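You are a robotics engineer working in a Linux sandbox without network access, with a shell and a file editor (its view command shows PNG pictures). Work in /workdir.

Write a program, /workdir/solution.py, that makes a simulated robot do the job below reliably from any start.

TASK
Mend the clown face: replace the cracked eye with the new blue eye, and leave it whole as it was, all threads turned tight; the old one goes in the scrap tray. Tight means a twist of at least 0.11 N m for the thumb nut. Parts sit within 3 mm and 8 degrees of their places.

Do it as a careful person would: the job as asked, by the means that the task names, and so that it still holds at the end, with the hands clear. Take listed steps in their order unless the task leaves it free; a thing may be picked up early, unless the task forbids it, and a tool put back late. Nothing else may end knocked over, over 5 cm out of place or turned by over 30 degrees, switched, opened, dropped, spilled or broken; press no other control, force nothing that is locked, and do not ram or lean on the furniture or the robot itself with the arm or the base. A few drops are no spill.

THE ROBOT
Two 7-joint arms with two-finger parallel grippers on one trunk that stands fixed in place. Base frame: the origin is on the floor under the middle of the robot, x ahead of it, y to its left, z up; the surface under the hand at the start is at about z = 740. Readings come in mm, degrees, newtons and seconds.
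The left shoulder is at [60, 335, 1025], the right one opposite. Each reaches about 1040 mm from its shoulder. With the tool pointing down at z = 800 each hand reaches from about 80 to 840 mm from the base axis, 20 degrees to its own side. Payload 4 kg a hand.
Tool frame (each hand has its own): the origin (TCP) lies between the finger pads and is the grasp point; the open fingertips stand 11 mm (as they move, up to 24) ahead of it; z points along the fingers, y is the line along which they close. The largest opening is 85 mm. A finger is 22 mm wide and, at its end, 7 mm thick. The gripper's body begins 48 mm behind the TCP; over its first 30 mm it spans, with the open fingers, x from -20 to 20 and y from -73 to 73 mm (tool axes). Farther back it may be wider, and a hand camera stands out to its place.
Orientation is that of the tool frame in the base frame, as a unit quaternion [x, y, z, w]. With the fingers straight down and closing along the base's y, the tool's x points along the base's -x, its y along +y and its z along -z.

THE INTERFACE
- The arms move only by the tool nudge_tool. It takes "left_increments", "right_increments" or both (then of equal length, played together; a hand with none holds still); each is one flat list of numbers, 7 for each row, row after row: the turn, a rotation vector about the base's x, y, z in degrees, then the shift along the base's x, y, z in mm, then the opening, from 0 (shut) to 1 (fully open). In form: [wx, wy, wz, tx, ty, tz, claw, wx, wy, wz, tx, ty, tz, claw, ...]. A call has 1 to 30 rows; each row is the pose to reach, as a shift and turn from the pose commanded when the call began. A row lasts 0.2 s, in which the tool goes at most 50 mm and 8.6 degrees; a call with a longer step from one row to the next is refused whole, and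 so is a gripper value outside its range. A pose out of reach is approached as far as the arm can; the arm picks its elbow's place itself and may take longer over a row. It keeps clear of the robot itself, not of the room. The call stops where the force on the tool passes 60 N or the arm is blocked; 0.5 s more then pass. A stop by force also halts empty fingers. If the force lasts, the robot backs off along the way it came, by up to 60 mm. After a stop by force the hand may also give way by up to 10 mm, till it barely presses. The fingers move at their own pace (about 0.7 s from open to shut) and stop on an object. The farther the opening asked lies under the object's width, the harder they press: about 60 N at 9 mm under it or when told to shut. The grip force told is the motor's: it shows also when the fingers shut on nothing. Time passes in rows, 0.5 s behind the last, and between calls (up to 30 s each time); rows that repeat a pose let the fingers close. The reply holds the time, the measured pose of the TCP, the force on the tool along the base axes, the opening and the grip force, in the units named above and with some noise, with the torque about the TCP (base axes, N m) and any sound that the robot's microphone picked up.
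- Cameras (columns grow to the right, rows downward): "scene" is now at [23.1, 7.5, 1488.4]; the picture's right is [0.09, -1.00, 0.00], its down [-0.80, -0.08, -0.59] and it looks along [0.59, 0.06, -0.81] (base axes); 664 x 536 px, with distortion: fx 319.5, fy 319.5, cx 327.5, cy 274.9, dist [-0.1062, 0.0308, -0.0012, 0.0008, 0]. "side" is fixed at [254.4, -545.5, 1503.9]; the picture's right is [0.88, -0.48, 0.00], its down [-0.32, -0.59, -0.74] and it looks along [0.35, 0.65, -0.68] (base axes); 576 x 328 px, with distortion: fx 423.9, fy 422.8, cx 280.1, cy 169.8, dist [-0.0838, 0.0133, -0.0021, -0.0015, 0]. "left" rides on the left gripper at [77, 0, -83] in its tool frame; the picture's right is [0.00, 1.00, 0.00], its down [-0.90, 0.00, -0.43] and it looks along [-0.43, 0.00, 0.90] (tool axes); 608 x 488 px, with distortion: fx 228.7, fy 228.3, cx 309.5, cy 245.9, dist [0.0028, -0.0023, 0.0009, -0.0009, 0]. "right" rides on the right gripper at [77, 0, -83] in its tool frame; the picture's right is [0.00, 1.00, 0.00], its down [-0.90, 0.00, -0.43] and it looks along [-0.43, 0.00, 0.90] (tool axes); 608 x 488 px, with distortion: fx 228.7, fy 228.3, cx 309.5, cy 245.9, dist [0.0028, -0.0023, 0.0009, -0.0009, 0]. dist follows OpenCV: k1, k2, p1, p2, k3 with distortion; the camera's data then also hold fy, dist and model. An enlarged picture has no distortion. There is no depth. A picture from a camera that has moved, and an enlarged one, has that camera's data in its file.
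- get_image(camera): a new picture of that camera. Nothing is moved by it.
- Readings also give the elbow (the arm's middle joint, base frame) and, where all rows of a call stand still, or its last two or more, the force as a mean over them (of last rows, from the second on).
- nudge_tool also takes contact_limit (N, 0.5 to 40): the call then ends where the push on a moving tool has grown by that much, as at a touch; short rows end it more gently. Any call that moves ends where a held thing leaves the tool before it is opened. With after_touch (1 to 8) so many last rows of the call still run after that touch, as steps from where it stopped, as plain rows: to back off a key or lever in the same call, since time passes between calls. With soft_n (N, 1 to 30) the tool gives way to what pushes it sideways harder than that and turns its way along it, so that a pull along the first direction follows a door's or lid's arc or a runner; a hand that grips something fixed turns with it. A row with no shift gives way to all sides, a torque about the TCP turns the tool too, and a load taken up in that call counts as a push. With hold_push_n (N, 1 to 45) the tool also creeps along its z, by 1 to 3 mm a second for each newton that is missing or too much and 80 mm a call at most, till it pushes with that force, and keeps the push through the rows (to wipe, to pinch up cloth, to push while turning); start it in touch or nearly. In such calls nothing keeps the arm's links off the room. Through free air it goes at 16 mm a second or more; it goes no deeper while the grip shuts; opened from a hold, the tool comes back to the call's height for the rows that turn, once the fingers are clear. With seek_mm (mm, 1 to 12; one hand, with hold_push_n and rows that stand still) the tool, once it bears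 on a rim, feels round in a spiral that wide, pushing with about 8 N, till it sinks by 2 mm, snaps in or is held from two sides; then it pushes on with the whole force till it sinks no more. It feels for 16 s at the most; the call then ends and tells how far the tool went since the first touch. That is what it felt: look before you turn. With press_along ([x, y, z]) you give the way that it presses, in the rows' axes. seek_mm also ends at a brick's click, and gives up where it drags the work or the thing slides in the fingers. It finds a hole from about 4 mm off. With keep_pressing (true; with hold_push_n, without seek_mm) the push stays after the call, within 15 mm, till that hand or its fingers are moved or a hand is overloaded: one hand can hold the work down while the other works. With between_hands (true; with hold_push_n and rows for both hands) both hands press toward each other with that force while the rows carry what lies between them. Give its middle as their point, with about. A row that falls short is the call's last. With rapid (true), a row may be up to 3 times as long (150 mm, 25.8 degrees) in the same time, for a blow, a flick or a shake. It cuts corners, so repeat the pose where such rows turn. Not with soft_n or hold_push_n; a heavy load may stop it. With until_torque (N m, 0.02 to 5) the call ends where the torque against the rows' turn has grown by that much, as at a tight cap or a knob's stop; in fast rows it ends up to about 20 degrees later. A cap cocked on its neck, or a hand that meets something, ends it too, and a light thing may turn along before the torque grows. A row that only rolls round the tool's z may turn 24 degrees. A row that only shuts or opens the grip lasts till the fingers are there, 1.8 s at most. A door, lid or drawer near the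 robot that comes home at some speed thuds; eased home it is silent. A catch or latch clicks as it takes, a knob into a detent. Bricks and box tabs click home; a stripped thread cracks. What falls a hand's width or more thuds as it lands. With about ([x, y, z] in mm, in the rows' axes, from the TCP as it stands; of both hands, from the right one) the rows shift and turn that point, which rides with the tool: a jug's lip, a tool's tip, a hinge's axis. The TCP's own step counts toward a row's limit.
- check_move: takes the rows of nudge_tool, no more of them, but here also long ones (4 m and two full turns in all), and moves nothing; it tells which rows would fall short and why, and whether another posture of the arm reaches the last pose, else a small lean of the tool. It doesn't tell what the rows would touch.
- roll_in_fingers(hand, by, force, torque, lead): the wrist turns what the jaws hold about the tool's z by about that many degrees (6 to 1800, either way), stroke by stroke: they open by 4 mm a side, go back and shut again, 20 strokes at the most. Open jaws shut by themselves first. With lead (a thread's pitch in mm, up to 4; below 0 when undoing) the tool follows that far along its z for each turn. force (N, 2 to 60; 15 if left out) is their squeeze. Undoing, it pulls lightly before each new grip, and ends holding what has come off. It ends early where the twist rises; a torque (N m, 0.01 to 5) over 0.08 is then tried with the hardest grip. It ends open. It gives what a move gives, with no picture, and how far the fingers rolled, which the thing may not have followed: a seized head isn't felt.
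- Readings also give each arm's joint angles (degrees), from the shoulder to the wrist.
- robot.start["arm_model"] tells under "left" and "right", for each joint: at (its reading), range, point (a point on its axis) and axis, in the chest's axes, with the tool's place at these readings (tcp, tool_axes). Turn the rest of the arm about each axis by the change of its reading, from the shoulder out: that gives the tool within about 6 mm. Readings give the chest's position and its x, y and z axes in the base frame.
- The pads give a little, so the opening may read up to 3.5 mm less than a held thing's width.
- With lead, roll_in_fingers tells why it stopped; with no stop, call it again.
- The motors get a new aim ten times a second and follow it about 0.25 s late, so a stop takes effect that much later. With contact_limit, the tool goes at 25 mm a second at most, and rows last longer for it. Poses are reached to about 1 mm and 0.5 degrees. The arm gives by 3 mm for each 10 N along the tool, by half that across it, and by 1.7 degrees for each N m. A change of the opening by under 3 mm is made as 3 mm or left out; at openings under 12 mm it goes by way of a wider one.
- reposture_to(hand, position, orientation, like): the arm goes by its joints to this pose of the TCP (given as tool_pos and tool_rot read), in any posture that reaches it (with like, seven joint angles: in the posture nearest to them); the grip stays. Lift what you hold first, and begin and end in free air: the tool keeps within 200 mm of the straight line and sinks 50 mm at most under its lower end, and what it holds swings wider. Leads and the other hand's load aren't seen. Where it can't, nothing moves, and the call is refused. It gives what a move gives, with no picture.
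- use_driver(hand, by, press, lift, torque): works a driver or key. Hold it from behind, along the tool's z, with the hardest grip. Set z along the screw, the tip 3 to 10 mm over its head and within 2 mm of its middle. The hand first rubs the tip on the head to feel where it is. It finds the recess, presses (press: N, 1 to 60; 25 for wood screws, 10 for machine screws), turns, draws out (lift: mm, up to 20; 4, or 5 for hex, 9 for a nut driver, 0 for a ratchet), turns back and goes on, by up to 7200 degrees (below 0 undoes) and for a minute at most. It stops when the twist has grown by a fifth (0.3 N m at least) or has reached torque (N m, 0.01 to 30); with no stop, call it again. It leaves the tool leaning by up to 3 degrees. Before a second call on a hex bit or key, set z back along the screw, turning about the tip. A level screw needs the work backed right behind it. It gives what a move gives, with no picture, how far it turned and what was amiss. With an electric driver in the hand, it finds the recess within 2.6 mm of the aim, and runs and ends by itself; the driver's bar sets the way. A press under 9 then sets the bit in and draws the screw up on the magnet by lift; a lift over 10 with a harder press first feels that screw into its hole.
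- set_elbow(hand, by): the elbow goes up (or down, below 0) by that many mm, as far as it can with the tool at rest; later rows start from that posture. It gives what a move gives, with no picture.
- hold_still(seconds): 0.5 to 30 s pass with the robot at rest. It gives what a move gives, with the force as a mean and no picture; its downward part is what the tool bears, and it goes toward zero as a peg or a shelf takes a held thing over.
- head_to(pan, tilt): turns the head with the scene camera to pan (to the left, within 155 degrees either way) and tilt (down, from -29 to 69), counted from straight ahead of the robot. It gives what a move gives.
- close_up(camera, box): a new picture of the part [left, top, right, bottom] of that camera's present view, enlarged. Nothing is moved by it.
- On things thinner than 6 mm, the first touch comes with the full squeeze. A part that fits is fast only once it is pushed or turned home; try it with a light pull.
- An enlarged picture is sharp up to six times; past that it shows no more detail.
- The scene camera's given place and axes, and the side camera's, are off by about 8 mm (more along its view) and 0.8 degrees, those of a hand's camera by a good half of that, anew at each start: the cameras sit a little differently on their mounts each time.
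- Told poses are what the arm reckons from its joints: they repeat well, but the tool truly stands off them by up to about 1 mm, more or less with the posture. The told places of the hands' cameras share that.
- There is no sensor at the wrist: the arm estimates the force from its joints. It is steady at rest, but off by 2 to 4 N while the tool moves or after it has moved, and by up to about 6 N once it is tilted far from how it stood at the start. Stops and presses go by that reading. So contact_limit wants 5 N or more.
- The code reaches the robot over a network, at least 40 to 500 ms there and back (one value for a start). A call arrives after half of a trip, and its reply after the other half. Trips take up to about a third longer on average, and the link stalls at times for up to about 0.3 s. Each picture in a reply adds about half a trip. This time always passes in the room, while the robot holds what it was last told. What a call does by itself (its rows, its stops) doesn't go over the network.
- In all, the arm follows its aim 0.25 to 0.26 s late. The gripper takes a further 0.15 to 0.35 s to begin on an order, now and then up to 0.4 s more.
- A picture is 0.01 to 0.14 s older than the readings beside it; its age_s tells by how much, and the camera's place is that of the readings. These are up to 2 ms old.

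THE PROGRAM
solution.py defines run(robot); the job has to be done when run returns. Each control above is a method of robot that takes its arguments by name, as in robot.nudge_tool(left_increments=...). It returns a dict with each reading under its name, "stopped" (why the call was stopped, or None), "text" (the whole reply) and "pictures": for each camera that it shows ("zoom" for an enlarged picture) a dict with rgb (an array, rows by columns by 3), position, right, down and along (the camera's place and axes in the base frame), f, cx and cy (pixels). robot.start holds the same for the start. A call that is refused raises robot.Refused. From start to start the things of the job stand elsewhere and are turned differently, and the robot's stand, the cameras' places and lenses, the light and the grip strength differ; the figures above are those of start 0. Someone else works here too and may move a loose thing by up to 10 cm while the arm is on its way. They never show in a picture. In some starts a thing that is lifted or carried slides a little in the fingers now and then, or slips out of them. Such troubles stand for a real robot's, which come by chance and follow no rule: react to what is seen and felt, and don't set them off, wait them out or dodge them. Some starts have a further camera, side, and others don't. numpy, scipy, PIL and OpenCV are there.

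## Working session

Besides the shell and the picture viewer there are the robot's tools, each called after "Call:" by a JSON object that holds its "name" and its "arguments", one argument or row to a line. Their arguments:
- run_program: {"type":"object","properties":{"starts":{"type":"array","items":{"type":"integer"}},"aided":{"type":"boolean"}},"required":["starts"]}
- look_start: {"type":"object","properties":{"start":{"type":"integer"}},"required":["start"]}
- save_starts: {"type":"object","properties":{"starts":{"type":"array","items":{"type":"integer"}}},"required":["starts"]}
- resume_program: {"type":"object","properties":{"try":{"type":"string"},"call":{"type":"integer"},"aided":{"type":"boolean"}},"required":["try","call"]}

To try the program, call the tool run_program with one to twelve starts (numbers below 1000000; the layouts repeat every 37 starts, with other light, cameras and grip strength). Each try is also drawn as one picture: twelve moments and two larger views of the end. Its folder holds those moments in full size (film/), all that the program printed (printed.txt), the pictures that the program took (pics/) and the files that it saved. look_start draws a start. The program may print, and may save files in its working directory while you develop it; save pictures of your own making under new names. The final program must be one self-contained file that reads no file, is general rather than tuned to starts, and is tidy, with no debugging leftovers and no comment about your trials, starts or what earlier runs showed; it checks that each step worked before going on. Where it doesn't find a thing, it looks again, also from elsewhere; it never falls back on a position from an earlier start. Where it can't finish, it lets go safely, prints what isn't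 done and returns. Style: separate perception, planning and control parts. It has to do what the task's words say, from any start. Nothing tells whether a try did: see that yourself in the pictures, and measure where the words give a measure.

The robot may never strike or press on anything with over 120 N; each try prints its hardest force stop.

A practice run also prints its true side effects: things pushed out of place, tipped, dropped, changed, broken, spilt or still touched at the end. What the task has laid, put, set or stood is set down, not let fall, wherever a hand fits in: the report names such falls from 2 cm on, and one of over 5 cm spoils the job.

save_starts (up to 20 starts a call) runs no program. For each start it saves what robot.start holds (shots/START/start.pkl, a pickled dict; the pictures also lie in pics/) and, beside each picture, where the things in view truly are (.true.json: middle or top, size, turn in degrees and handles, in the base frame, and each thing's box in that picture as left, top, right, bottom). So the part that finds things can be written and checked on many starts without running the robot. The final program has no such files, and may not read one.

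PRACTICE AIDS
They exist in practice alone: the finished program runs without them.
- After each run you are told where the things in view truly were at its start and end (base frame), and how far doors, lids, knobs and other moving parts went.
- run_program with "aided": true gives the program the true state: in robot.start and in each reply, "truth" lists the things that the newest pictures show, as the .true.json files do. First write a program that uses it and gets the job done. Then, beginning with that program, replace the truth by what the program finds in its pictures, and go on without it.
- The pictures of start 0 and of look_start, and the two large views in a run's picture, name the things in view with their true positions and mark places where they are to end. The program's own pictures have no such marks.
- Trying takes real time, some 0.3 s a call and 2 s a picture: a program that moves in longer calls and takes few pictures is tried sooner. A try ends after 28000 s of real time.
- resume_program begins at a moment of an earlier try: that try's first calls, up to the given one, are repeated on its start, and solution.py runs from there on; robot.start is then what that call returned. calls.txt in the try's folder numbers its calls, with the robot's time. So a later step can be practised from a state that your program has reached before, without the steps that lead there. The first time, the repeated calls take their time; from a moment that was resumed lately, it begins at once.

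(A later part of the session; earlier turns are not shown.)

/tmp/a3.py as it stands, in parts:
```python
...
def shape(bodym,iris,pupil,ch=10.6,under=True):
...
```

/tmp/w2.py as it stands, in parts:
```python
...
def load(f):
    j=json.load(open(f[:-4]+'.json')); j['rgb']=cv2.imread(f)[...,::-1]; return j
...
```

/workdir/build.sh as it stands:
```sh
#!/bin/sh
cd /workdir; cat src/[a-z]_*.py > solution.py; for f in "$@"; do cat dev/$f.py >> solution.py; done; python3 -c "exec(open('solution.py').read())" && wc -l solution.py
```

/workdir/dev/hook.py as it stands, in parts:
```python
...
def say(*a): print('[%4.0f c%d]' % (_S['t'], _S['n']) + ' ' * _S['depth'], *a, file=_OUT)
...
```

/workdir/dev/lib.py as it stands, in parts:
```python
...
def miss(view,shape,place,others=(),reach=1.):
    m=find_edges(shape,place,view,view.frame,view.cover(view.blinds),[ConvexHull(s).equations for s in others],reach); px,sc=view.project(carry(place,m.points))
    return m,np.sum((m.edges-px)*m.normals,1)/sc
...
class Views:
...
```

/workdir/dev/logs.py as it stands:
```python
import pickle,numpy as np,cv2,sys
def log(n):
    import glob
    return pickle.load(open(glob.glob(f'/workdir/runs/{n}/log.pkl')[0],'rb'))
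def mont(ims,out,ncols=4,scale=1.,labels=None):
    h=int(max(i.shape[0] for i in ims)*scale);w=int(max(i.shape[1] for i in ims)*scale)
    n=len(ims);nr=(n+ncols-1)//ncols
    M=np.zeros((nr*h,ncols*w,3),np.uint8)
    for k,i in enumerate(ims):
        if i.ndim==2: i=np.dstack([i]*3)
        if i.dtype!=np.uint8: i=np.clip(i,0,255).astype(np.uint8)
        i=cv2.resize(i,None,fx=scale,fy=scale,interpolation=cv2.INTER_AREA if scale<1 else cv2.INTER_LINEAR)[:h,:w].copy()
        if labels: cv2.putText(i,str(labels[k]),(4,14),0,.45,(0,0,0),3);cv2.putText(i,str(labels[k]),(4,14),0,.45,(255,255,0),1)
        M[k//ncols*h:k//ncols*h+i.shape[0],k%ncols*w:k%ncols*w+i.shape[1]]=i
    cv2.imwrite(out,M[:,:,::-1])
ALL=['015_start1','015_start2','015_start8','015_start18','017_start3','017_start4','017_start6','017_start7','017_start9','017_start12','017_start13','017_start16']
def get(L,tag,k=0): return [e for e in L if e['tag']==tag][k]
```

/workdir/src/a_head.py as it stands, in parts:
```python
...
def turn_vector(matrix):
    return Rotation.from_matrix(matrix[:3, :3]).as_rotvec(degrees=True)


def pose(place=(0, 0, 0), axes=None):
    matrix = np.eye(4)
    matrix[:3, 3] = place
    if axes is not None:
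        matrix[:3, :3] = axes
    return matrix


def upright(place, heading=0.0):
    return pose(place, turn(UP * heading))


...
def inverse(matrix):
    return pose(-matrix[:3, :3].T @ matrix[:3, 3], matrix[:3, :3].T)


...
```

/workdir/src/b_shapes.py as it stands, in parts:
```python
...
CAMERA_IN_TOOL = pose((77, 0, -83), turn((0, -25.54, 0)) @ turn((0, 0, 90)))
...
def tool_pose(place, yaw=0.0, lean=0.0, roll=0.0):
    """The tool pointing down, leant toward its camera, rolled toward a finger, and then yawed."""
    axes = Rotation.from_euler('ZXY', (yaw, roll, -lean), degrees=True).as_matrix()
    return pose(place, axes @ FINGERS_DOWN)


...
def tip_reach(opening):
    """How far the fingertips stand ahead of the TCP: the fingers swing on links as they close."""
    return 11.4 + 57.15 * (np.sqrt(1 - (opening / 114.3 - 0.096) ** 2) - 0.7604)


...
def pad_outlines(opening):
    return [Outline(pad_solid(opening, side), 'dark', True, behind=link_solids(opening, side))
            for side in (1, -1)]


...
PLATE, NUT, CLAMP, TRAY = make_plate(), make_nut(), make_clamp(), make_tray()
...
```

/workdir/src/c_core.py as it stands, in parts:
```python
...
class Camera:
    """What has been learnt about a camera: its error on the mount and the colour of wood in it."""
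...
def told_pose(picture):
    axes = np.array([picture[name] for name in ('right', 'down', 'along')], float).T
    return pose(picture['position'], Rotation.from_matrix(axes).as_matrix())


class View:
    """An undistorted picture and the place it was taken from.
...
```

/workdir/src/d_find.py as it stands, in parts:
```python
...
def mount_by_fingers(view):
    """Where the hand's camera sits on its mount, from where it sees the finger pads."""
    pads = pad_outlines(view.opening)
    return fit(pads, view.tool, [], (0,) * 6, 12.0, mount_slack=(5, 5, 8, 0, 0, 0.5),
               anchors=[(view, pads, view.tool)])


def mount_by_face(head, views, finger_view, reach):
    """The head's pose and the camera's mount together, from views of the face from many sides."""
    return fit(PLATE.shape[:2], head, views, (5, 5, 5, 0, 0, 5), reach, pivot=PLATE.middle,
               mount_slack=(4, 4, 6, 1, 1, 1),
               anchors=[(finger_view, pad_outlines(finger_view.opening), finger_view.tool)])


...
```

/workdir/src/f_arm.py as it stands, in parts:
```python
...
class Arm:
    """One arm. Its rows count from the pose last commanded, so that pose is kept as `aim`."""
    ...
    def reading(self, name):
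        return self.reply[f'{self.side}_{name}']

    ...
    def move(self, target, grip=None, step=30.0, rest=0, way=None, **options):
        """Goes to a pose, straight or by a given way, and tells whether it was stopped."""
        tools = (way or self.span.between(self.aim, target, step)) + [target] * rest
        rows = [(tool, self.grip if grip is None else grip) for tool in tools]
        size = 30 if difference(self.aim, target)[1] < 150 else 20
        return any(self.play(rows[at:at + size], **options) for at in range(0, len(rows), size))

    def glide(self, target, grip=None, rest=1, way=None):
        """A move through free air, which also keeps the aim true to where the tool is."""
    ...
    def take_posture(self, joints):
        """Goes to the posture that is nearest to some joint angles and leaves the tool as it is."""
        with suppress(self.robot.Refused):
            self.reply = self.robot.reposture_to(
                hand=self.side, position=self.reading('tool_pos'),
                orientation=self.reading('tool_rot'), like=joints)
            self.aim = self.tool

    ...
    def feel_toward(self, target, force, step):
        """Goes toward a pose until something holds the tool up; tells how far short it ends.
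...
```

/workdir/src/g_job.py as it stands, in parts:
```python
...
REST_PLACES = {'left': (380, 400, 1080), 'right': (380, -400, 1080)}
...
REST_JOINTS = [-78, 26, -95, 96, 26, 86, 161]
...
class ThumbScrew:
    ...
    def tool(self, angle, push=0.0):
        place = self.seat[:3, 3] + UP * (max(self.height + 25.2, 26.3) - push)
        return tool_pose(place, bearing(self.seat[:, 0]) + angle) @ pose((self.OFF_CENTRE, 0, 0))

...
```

```bash
cd /workdir && cat > /tmp/c3.py <<'E'
exec(open('/workdir/dev/lib.py').read())
from multiprocessing import Pool
def setup(n):
    V=Views(n); cam=Camera(); cam.wood=V.L[-1]['wood']
    def mk(e):
        v=View(dict(e['pic'],rgb=cv2.imdecode(e['jpg'],1)),cam,e['tool'][:3,3],e['o']); v.e=e; return v
    E=[e for e in V.L if e['tool'] is not None]
    k=next(i for i,e in enumerate(E) if 400<e['pic']['f']<700 and i>10); E=E[k-13:k+1]
    vs=[mk(e) for e in E]
    truth=[np.array(t['centre']) for v in vs for t in v.e['truth'] if t['name']=='face plate'][0]
    head=upright((truth[0]-.4,truth[1],791.7))
    return cam,vs,head
def one(n):
    cam,vs,head=setup(n); out=[n+' off %s'%((told_pose(vs[5].e['pic'])@inverse(CAMERA_IN_TOOL))[:3,3]-vs[5].tool[:3,3])]
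    f0=[v.focal for v in vs]
    for eps in (-.04,-.02,0,.02,.04):
        for v,f in zip(vs,f0): v.focal=f*(1+eps)
        cam.mount=np.eye(4); cam.mount=m0=mount_by_fingers(vs[0]).mount
        close=[v for v in vs[:-1] if v.focal>300]; h=head
        for reach in (5,1.5): h,sc,cam.mount=mount_by_face(h,close,vs[-1],reach)
        rms=np.sqrt(np.mean(np.concatenate([miss(v,PLATE.shape[:2],h,(),.8)[1] for v in close]).clip(-.8,.8)**2))
        vs[-1].blinds=[]; pm=miss(vs[-1],pad_outlines(vs[-1].opening),vs[-1].tool,(),.8)[1]
        out.append(f'   {eps:+.2f} sc{sc:.2f} rms{rms:.2f} pad{np.median(abs(pm)):.2f} err{(h-head)[:3,3]} m0{m0[:3,3]} m{cam.mount[:3,3]}{turn_vector(cam.mount)}')
    return '\n'.join(out)
if __name__=='__main__':
    print('\n'.join(Pool(8).map(one,['046_start119','037_start55','046_start187','046_start162','041_start56','046_start149'])))
E
OMP_NUM_THREADS=1 python3 /tmp/c3.py
```

```text
046_start119 off [ 2.07  1.08 -5.74]
   -0.04 sc0.89 rms0.27 pad0.31 err[-2.03  0.1   5.54] m0[-1.27 -0.84 -4.96] m[-1.51 -1.29 -6.36][0.04 0.1  0.41]
   -0.02 sc0.88 rms0.16 pad0.96 err[-2.25  0.02  7.25] m0[-1.27 -0.81 -7.44] m[ -1.78  -0.56 -13.47][0.04 0.14 0.39]
   +0.00 sc0.88 rms0.14 pad1.22 err[-2.32  0.05  6.87] m0[-1.27 -0.78 -9.93] m[ -1.83  -1.06 -17.83][-0.04  0.15  0.29]
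   +0.02 sc0.88 rms0.18 pad1.05 err[-2.35  0.04  6.56] m0[ -1.27  -0.76 -12.42] m[ -1.97  -1.44 -21.96][-0.1   0.19  0.22]
   +0.04 sc0.82 rms0.25 pad0.95 err[-2.36 -0.    6.26] m0[ -1.27  -0.74 -14.93] m[ -2.21  -1.77 -25.77][-0.16  0.25  0.16]
037_start55 off [ 0.82 -0.43 -2.37]
   -0.04 sc0.94 rms0.25 pad0.09 err[-0.65  0.35  3.61] m0[-3.82  0.02 -5.1 ] m[-3.03 -0.61 -5.12][-0.26 -0.42  0.1 ]
   -0.02 sc0.97 rms0.19 pad0.08 err[-0.55  0.35  3.15] m0[-3.82  0.04 -7.6 ] m[-2.86 -0.63 -7.99][-0.21 -0.47  0.17]
   +0.00 sc0.93 rms0.18 pad0.38 err[-0.58  0.41  2.72] m0[ -3.82   0.06 -10.09] m[ -2.35  -0.74 -11.83][-0.18 -0.6   0.17]
   +0.02 sc0.86 rms0.21 pad0.96 err[-0.62  0.48  3.1 ] m0[ -3.81   0.08 -12.58] m[ -1.86  -0.5  -16.45][-0.15 -0.73  0.22]
   +0.04 sc0.82 rms0.25 pad1.15 err[-0.62  0.51  3.75] m0[ -3.8    0.11 -15.07] m[ -1.35  -0.05 -21.16][-0.1  -0.86  0.33]
046_start187 off [0.97 0.55 0.41]
   -0.04 sc0.85 rms0.26 pad0.37 err[ 0.59 -0.17  2.54] m0[ 0.38  0.56 20.64] m[ 0.13  1.84 22.1 ][ 0.3  -0.1   0.22]
   -0.02 sc0.93 rms0.18 pad0.17 err[ 0.55 -0.03  1.67] m0[ 0.36  0.61 18.68] m[ 0.38  0.96 19.14][ 0.14 -0.14 -0.11]
   +0.00 sc0.97 rms0.16 pad0.15 err[ 0.63 -0.01  0.89] m0[ 0.34  0.66 16.72] m[ 0.36  0.46 16.36][ 0.06 -0.11 -0.16]
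   +0.02 sc0.90 rms0.21 pad0.32 err[ 0.58 -0.15  0.45] m0[ 0.34  0.69 14.77] m[-0.14  0.03 13.19][-0.01  0.01 -0.07]
   +0.04 sc0.79 rms0.32 pad0.40 err[ 0.56 -0.28  0.36] m0[ 0.33  0.74 12.81] m[-0.47 -0.18 10.3 ][-0.06  0.09 -0.02]
046_start162 off [-1.73 -0.11 -0.85]
   -0.04 sc0.82 rms0.25 pad0.92 err[1.88 0.02 2.28] m0[0.41 6.27 1.53] m[-0.23  7.89  4.49][-0.21  0.15 -0.26]
   -0.02 sc0.89 rms0.19 pad1.11 err[ 1.87 -0.03  1.94] m0[ 0.41  6.31 -0.83] m[-0.19  7.72  0.55][-0.22  0.12 -0.15]
   +0.00 sc0.91 rms0.18 pad0.55 err[ 1.83 -0.08  0.48] m0[ 0.41  6.34 -3.17] m[ 0.01  6.82 -2.79][-0.26  0.05 -0.09]
   +0.02 sc0.95 rms0.23 pad0.11 err[ 1.83 -0.11 -0.86] m0[ 0.41  6.38 -5.51] m[ 0.26  5.86 -5.72][-0.34 -0.04 -0.03]
   +0.04 sc0.88 rms0.30 pad0.08 err[ 1.91 -0.06 -1.12] m0[ 0.41  6.41 -7.84] m[ 0.19  5.74 -8.37][-0.35 -0.01 -0.06]
041_start56 off [0.42 1.   0.21]
   -0.04 sc0.81 rms0.35 pad0.11 err[-1.48  0.06  2.16] m0[-1.95  0.16  8.29] m[-1.71 -0.27  8.45][-0.18 -0.13  0.33]
   -0.02 sc0.85 rms0.29 pad0.09 err[-1.38  0.04  1.7 ] m0[-1.95  0.2   6.08] m[-2.34 -0.12  6.01][-0.08  0.11  0.22]
   +0.00 sc0.88 rms0.25 pad0.21 err[-1.3  -0.09  1.11] m0[-1.94  0.23  3.84] m[-2.81 -0.25  3.38][-0.06  0.27  0.18]
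   +0.02 sc0.83 rms0.27 pad0.38 err[-1.34 -0.17  0.18] m0[-1.94  0.26  1.64] m[-3.25 -0.65  0.18][-0.04  0.38  0.25]
   +0.04 sc0.77 rms0.33 pad0.44 err[-1.35 -0.26 -0.3 ] m0[-1.94  0.26 -0.57] m[-3.59 -0.83 -2.85][-0.03  0.47  0.26]
046_start149 off [-0.12  0.02 -0.19]
   -0.04 sc0.83 rms0.25 pad0.59 err[0.08 0.11 1.52] m0[ 2.32 -0.3   2.16] m[1.99 0.06 4.11][ 0.04 -0.01 -0.02]
   -0.02 sc0.98 rms0.17 pad0.24 err[0.04 0.17 1.24] m0[ 2.32 -0.27 -0.18] m[ 2.33 -0.21  0.47][ 0.   -0.1   0.02]
   +0.00 sc0.99 rms0.13 pad0.02 err[0.1  0.22 0.77] m0[ 2.31 -0.23 -2.51] m[ 2.63 -0.41 -2.57][-0.01 -0.2   0.04]
   +0.02 sc0.93 rms0.21 pad0.15 err[0.17 0.24 0.4 ] m0[ 2.32 -0.2  -4.83] m[ 2.84 -0.58 -5.34][-0.03 -0.26  0.08]
   +0.04 sc0.85 rms0.33 pad0.21 err[0.22 0.24 0.12] m0[ 2.31 -0.18 -7.16] m[ 3.07 -0.43 -7.99][ 0.06 -0.33  0.1 ]
```

```bash
cd /workdir && python3 - <<'E'
exec(open('/workdir/dev/lib.py').read())
for n in ('046_start119','037_start55','046_start162'):
    V=Views(n); print(n)
    for e in V.L[1:16]+V.L[20::12]:
        t=(told_pose(e['pic'])@inverse(CAMERA_IN_TOOL)); print('  ',e['n'],t[:3,3],t[:3,3]-e['tool'][:3,3], np.round(np.degrees(np.arctan2(-t[0,1],t[1,1]))))
for s in (119,162):
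    st=pickle.load(open(f'shots/{s}/start.pkl','rb'))
    for c in ('left','right'):
        tool=pose(st[c+'_tool_pos'],Rotation.from_quat(st[c+'_tool_rot']).as_matrix()); print(s,c,((told_pose(st['pictures'][c])@inverse(CAMERA_IN_TOOL))-tool)[:3,3])
E
head -c 1500 runs/046_start119/calls.txt
```

```text
046_start119
   10 [543.27  -6.84 999.57] [ 2.07  0.86 -5.83] 0.0
   11 [543.27  -6.83 999.57] [ 2.07  0.86 -5.83] 0.0
   13 [583.05 -76.72 999.35] [ 2.07  0.87 -5.83] 0.0
   14 [583.07 -76.63 999.36] [ 1.97  1.07 -5.79] 0.0
   17 [649.79 -14.72 948.08] [ 2.07  1.08 -5.75] 0.0
   18 [649.79 -14.72 947.98] [ 2.07  1.08 -5.74] 0.0
   21 [633.33 -13.72 886.57] [ 2.07  1.08 -5.74] -0.0
   24 [646.06 -14.31 888.6 ] [ 2.07  1.18 -5.63] 30.0
   27 [649.72 -14.07 882.7 ] [ 2.07  1.08 -5.52] 0.0
   30 [649.77 -15.96 882.43] [ 2.07  1.08 -5.54] -35.0
   33 [647.55 -16.83 882.73] [ 2.06  1.08 -5.57] -75.0
   35 [647.81 -16.61 938.03] [ 1.99  1.06 -5.62] -75.0
   36 [647.79 -16.71 937.93] [ 1.92  1.03 -5.67] -75.0
   37 [647.88 -16.72 937.83] [ 1.89  0.95 -5.7 ] -75.0
   41 [654.58 -13.85 940.9 ] [ 1.92  1.03 -5.67] -0.0
   56 [740.11 -25.7  862.71] [ 2.07  0.87 -5.54] -15.0
   118 [629.91 -12.63 878.93] [ 1.96  0.87 -5.63] -38.0
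   160 [629.98 -12.28 834.43] [ 1.86 -0.16 -5.73] -38.0
   206 [629.21 -12.42 883.04] [ 1.83 -0.29 -5.72] -38.0
037_start55
   8 [ 628.43   92.54 1001.94] [ 0.83  0.04 -2.36] -0.0
   9 [ 628.44   92.54 1002.05] [ 0.84  0.04 -2.31] -0.0
   11 [ 668.82  163.04 1002.23] [ 0.83  0.04 -2.36] -0.0
   12 [ 668.73  163.04 1002.34] [ 0.83 -0.21 -2.31] -0.0
   15 [698.21  86.17 950.82] [ 0.82 -0.43 -2.36] 0.0
   16 [698.2   86.17 950.71] [ 0.82 -0.43 -2.37] 0.0
   19 [680.72  86.1  888.4 ] [ 0.82 -0.43 -2.36] 0.0
   22 [693.73  88.33 891.  ] [ 0.83 -0.43 -2.37] -30.0
   25 [698.63  86.15 885.42] [ 0.83 -0.43 -2.37] -0.0
   28 [698.37  86.81 886.17] [ 0.84 -0.39 -2.43] 35.0
   31 [697.92  87.32 885.8 ] [ 0.83 -0.35 -2.4 ] 75.0
   33 [697.53  87.64 940.92] [ 0.83 -0.33 -2.39] 75.0
   34 [697.54  87.54 940.92] [ 0.82 -0.3  -2.37] 75.0
   35 [697.54  87.54 940.82] [ 0.82 -0.13 -2.37] 75.0
   39 [695.17  84.86 939.37] [ 0.82 -0.14 -2.37] 0.0
   54 [680.34 -39.69 862.41] [ 0.83 -0.19 -2.37] 35.0
   97 [680.26  87.53 827.77] [ 0.83 -0.31 -2.42] -38.0
   134 [684.66  85.33 833.75] [ 0.82 -0.39 -2.45] 0.0
   185 [529.52  28.52 813.57] [ 0.83 -0.31 -2.53] -0.0
   233 [683.85  83.94 868.79] [ 0.84 -0.3  -2.51] 1.0
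   273 [680.68  82.93 829.09] [ 0.85 -0.26 -2.53] 38.0
046_start162
   10 [ 511.57   83.24 1004.06] [-1.83  0.14 -0.84] -0.0
   11 [ 511.57   83.25 1004.16] [-1.83  0.15 -0.79] -0.0
   13 [ 551.86  153.53 1003.24] [-1.83  0.14 -0.84] -0.0
   14 [ 551.88  153.53 1003.36] [-1.78 -0.11 -0.79] -0.0
   17 [594.45  84.99 952.73] [-1.74 -0.11 -0.84] -0.0
   18 [594.44  84.99 952.73] [-1.73 -0.11 -0.85] -0.0
   21 [576.82  84.51 889.35] [-1.72 -0.11 -0.86] 0.0
   24 [591.45  88.28 892.13] [-1.69 -0.11 -1.01] -30.0
   27 [595.08  84.78 887.88] [-1.66 -0.11 -1.12] -0.0
   30 [595.14  84.46 888.22] [-1.65 -0.11 -1.14] 35.0
   33 [596.77  83.59 888.14] [-1.65 -0.11 -1.16] 75.0
   35 [596.28  83.19 942.64] [-1.63 -0.15 -1.16] 75.0
   36 [596.26  83.19 942.53] [-1.62 -0.19 -1.16] 75.0
   37 [596.26  83.19 942.53] [-1.6  -0.28 -1.17] 75.0
   41 [604.48  85.01 938.87] [-1.62 -0.19 -1.16] -0.0
   56 [604.88 -19.35 862.46] [-1.63 -0.18 -1.14] 55.0
   98 [580.23  89.07 828.2 ] [-1.61 -0.18 -1.13] -37.0
   140 [675.61 194.96 816.32] [-1.68 -0.11 -1.1 ] 0.0
   186 [605.35 -18.32 829.06] [-1.67 -0.11 -1.1 ] 0.0
   225 [675.21 194.33 765.24] [-1.65 -0.11 -1.13] 0.0
   265 [580.77  79.9  827.5 ] [-1.62 -0.15 -1.07] 39.0
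119 left [ 0.16  0.22 -0.34]
119 right [ 2.14  1.12 -5.75]
162 left [-1.88  0.16 -1.17]
162 right [1.03 0.92 0.14]
1 2.7 s nudge_tool
2 5.8 s nudge_tool
3 7.4 s reposture_to
4 8.9 s reposture_to
5 10.0 s head_to
6 10.1 s get_image
7 10.2 s close_up
8 14.3 s nudge_tool
9 14.3 s get_image
10 14.5 s close_up
11 14.6 s close_up
12 16.3 s nudge_tool
13 16.3 s close_up
14 16.4 s close_up
15 19.4 s nudge_tool
16 20.6 s nudge_tool
17 20.7 s close_up
18 20.8 s close_up
19 22.3 s nudge_tool
20 23.5 s nudge_tool
21 23.6 s close_up
22 26.0 s nudge_tool
23 27.2 s nudge_tool
24 27.2 s close_up
25 29.1 s nudge_tool
26 31.0 s nudge_tool
27 31.1 s close_up
28 33.0 s nudge_tool
29 34.1 s nudge_tool
30 34.2 s close_up
31 36.1 s nudge_tool
32 37.2 s nudge_tool
33 37.3 s close_up
34 38.8 s nudge_tool
35 38.9 s close_up
36 39.0 s close_up
37 39.1 s close_up
38 42.2 s nudge_tool
39 45.0 s nudge_tool
40 46.2 s nudge_tool
41 46.3 s close_up
42 48.6 s nudge_tool
43 49.8 s nudge_tool
44 49.9 s close_up
45 51.3 s nudge_tool
46 52.5 s nudge_tool
47 52.5 s close_up
48 57.1 s nudge_tool
49 58.3 s nudge_tool
50 58.4 s close_up
51 60.3 s nudge_tool
52 61.5 s nudge_tool
53 61.5 s close_up
54 62.8 s nudge_tool
55 64.0 s nudge_tool
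56 64.0 s close_up
57 66.9 s check_move
58 68.9 s nudge_tool
59 70.0 s nudge_tool
60 70.1 s close_up
61 73.0 s nudge_tool
62 73.0 s close_up
63 74.5 s nudge_tool
64 74.6 s close_up
65 75.8 s nudge_tool
66 78.2 s nudge_tool
67 78.4 s check_move
68 80.8 s nudge_tool
69 82.2 s nudge_tool
70 82.2 s close_up
71 82.9 s check_move
72 84.0 s nudge_tool
73 86.1 s nudge_tool
74 87.3 s nudge_tool
```

```bash
cd /workdir && cat > dev/x.py <<'E'
def _run(robot):
    arms = {side: Arm(robot, side) for side in REST_PLACES}
    for a in arms.values(): a.glide(tool_pose(REST_PLACES[a.side]))
    for a in arms.values(): a.take_posture(REST_JOINTS)
    for a in arms.values():
        s = a.span.sign
        for p, yaw, lean, roll in (((450, 0, 950), 0, 0, 0), ((450, 0, 950), 90, 0, 0), ((450, 0, 950), 180, 0, 0), ((450, 0, 950), 0, 45, 0), ((450, 0, 950), 0, 0, 25), ((620, 0, 950), 0, 0, 0), ((400, 0, 800), 0, 0, 0)):
            a.glide(tool_pose(p, yaw * s, lean, roll), 0, rest=3)
            pic = robot.close_up(camera=a.side, box=[0, 0, 600, 480])['pictures']['zoom']
            t = told_pose(pic) @ inverse(CAMERA_IN_TOOL); o = (t - a.tool)[:3, 3]
            say(a.side, p, yaw, lean, roll, 'base', o, 'tool', a.tool[:3, :3].T @ o, 'rot', turn_vector(inverse(a.tool) @ t))
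        a.feel_toward(tool_pose((400, 0, 750)), 6, 2.5); a.move(a.aim, rest=3)
        say('table', a.tool[2, 3] - tip_reach(0), a.reading('ft_force'))
        a.move(tool_pose((400, 0, 950))); a.glide(tool_pose(REST_PLACES[a.side]))
    say(robot.start['text'][:1500])
E
./build.sh hook x; rm -f out.txt
```

```text
2094 solution.py
```

Call:
{"name": "run_program", "arguments": {
  "starts": [119,162],
  "aided": true
}}

```text
start 119: the program ran to its end; ended at 89 s after 44 calls; force stops 0; side effects: none; picture: runs/047_start119/film.png
truly, at the start (base frame, mm): blue eye middle [664.0, 3.0, 804.0], turned -90.0 degrees; blue eye middle [763.0, -31.0, 757.0], turned -134.0 degrees; face plate middle [655.0, -15.0, 818.0], turned -90.0 degrees; cracked eye middle [664.0, -33.0, 804.0], turned -90.0 degrees; mend scrap top [666.0, 123.0, 744.0], turned -51.0 degrees; pinned hair strip middle [535.0, 304.0, 756.0], turned 0.0 degrees; pinned hair strip middle [591.0, 304.0, 756.0], turned 0.0 degrees; pinned hair strip middle [647.0, 304.0, 756.0], turned 0.0 degrees; scrap tray middle [666.0, 123.0, 751.0], turned -51.0 degrees
truly, at the end (base frame, mm): blue eye middle [664.0, 3.0, 804.0], turned -90.0 degrees; blue eye middle [763.0, -31.0, 757.0], turned -134.0 degrees; face plate middle [655.0, -15.0, 818.0], turned -90.0 degrees; cracked eye middle [664.0, -33.0, 804.0], turned -90.0 degrees; mend scrap top [666.0, 123.0, 744.0], turned -51.0 degrees; pinned hair strip middle [535.0, 304.0, 756.0], turned 0.0 degrees; pinned hair strip middle [591.0, 304.0, 756.0], turned 0.0 degrees; pinned hair strip middle [647.0, 304.0, 756.0], turned 0.0 degrees

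start 162: the program ran to its end; ended at 112 s after 44 calls; force stops 0; side effects: none; picture: runs/047_start162/film.png
truly, at the start (base frame, mm): blue eye middle [614.0, 103.0, 804.0], turned -90.0 degrees; blue eye middle [606.0, -18.0, 757.0], turned -109.0 degrees; face plate middle [605.0, 85.0, 818.0], turned -90.0 degrees; cracked eye middle [614.0, 67.0, 804.0], turned -90.0 degrees; mend scrap top [579.0, 246.0, 744.0], turned 142.0 degrees; pinned hair strip middle [485.0, 404.0, 756.0], turned 0.0 degrees; pinned hair strip middle [541.0, 404.0, 756.0], turned 0.0 degrees; pinned hair strip middle [597.0, 404.0, 756.0], turned 0.0 degrees; pinned hair strip middle [653.0, 404.0, 756.0], turned 0.0 degrees; scrap tray middle [579.0, 246.0, 751.0], turned 142.0 degrees; pinned hair strip middle [709.0, 404.0, 756.0], turned 0.0 degrees; pinned hair strip middle [765.0, 404.0, 756.0], turned 0.0 degrees; purple doll t-shirt middle [633.0, -402.0, 761.0], its own corners (two of the hem, then the upper outer ends) [[572.0, -481.0, 742.0], [622.0, -466.0, 762.0], [727.0, -481.0, 743.0], [596.0, -309.0, 741.0]], the middle of its top edge [720.0, -431.0, 748.0], 26% lying open
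truly, at the end (base frame, mm): blue eye middle [614.0, 103.0, 804.0], turned -90.0 degrees; blue eye middle [606.0, -18.0, 757.0], turned -109.0 degrees; face plate middle [605.0, 85.0, 818.0], turned -90.0 degrees; cracked eye middle [614.0, 67.0, 804.0], turned -90.0 degrees; mend scrap top [579.0, 246.0, 744.0], turned 142.0 degrees; pinned hair strip middle [485.0, 404.0, 756.0], turned 0.0 degrees; pinned hair strip middle [541.0, 404.0, 756.0], turned 0.0 degrees; pinned hair strip middle [597.0, 404.0, 756.0], turned 0.0 degrees; purple doll t-shirt middle [633.0, -402.0, 761.0], its own corners (two of the hem, then the upper outer ends) [[572.0, -481.0, 742.0], [622.0, -466.0, 762.0], [727.0, -481.0, 743.0], [596.0, -309.0, 741.0]], the middle of its top edge [720.0, -431.0, 748.0], 26% lying open; scrap tray middle [579.0, 246.0, 751.0], turned 142.0 degrees; pinned hair strip middle [653.0, 404.0, 756.0], turned 0.0 degrees
```

```bash
cd /workdir && for s in 119 162; do grep -v "touch\|feel_tow" runs/047_start$s/out.txt | head -17 | cut -c1-170; done
```

```text
[  13 c6] left (450, 0, 950) 0 0 0 base [ 0.28 -0.04 -0.21] tool [-0.28 -0.04  0.21] rot [-0.03  0.08 -0.08]
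[  17 c8] left (450, 0, 950) 90 0 0 base [ 0.11 -0.21 -0.14] tool [ 0.21 -0.11  0.14] rot [ 0.02 -0.03  0.06]
[  21 c10] left (450, 0, 950) 180 0 0 base [ 0.27 -0.14 -0.39] tool [0.27 0.14 0.39] rot [ 0.15  0.11 -0.06]
[  28 c13] left (450, 0, 950) 0 45 0 base [ 0.24 -0.13 -0.18] tool [-0.04 -0.13  0.3 ] rot [-0.08 -0.05 -0.04]
[  31 c15] left (450, 0, 950) 0 0 25 base [ 0.22 -0.04 -0.18] tool [-0.22 -0.11  0.15] rot [-0.12  0.1  -0.02]
[  34 c17] left (620, 0, 950) 0 0 0 base [0.23 0.11 0.04] tool [-0.23  0.11 -0.04] rot [-0.09  0.05  0.09]
[  37 c19] left (400, 0, 800) 0 0 0 base [ 0.25  0.37 -0.25] tool [-0.25  0.37  0.25] rot [-0.07  0.04 -0.01]
[  43 c22] table 738.6708167640709 [-0.3, -0.2, 0.5]
[  53 c26] right (450, 0, 950) 0 0 0 base [ 2.6   0.89 -5.6 ] tool [-2.6   0.9   5.59] rot [-0.11  0.07 -0.07]
[  57 c28] right (450, 0, 950) 90 0 0 base [-0.43 -2.03 -5.78] tool [-2.01 -0.44  5.78] rot [ 0.04  0.06 -0.  ]
[  61 c30] right (450, 0, 950) 180 0 0 base [-3.3   1.02 -5.3 ] tool [-3.29 -0.99  5.31] rot [ 0.03  0.12 -0.01]
[  68 c33] right (450, 0, 950) 0 45 0 base [ 5.61  0.88 -1.97] tool [-2.6   0.88  5.35] rot [-0.06 -0.01  0.  ]
[  71 c35] right (450, 0, 950) 0 0 25 base [ 2.18  3.52 -5.08] tool [-2.17  1.03  6.1 ] rot [-0.    0.1  -0.06]
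[  74 c37] right (620, 0, 950) 0 0 0 base [ 2.11  0.94 -5.58] tool [-2.12  0.93  5.58] rot [-0.03  0.06  0.04]
[  77 c39] right (400, 0, 800) 0 0 0 base [ 2.22  1.07 -5.57] tool [-2.23  1.06  5.57] rot [-0.07  0.05  0.07]
[  84 c42] table 739.0708167640709 [-0.2, 1.5, 1.5]
[  89 c44] time: 0.0
[  28 c6] left (450, 0, 950) 0 0 0 base [-1.71 -0.08 -0.8 ] tool [ 1.71 -0.09  0.8 ] rot [-0.01  0.12 -0.02]
[  33 c8] left (450, 0, 950) 90 0 0 base [ 0.1  -1.71 -1.02] tool [ 1.71 -0.12  1.02] rot [-0.    0.02  0.06]
[  37 c10] left (450, 0, 950) 180 0 0 base [ 1.56 -0.02 -1.18] tool [1.57 0.01 1.17] rot [0.04 0.07 0.03]
[  45 c13] left (450, 0, 950) 0 45 0 base [-0.47 -0.27 -2.03] tool [ 1.77 -0.27  1.1 ] rot [0.   0.12 0.04]
[  48 c15] left (450, 0, 950) 0 0 25 base [-1.52  0.17 -0.89] tool [ 1.52 -0.22  0.88] rot [-0.03  0.04 -0.01]
[  51 c17] left (620, 0, 950) 0 0 0 base [-2.11 -0.1  -1.01] tool [ 2.11 -0.11  1.01] rot [ 0.02  0.05 -0.03]
[  54 c19] left (400, 0, 800) 0 0 0 base [-1.94 -0.09 -1.04] tool [ 1.94 -0.1   1.04] rot [-0.    0.07 -0.01]
[  62 c22] table 739.1708167640709 [0.5, 0.8, 2.1]
[  72 c26] right (450, 0, 950) 0 0 0 base [1.13 0.83 0.63] tool [-1.13  0.82 -0.64] rot [-0.01  0.05  0.02]
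[  76 c28] right (450, 0, 950) 90 0 0 base [0.96 1.07 0.43] tool [ 1.07  0.96 -0.43] rot [-0.01  0.06 -0.05]
[  81 c30] right (450, 0, 950) 180 0 0 base [1.01 1.04 0.41] tool [ 1.01 -1.04 -0.4 ] rot [ 0.02  0.03 -0.01]
[  88 c33] right (450, 0, 950) 0 45 0 base [1.22 0.88 0.41] tool [-1.15  0.88  0.57] rot [-0.    0.05 -0.06]
[  92 c35] right (450, 0, 950) 0 0 25 base [1.14 1.2  0.19] tool [-1.13  1.17  0.34] rot [0.01 0.09 0.03]
[  95 c37] right (620, 0, 950) 0 0 0 base [1.07 1.01 0.56] tool [-1.07  1.01 -0.55] rot [-0.04  0.11  0.03]
[  98 c39] right (400, 0, 800) 0 0 0 base [1.02 0.93 0.23] tool [-1.02  0.94 -0.23] rot [ 0.05  0.05 -0.04]
[ 105 c42] table 738.3708167640709 [0.6, -0.7, -1.1]
[ 112 c44] time: 0.0
```

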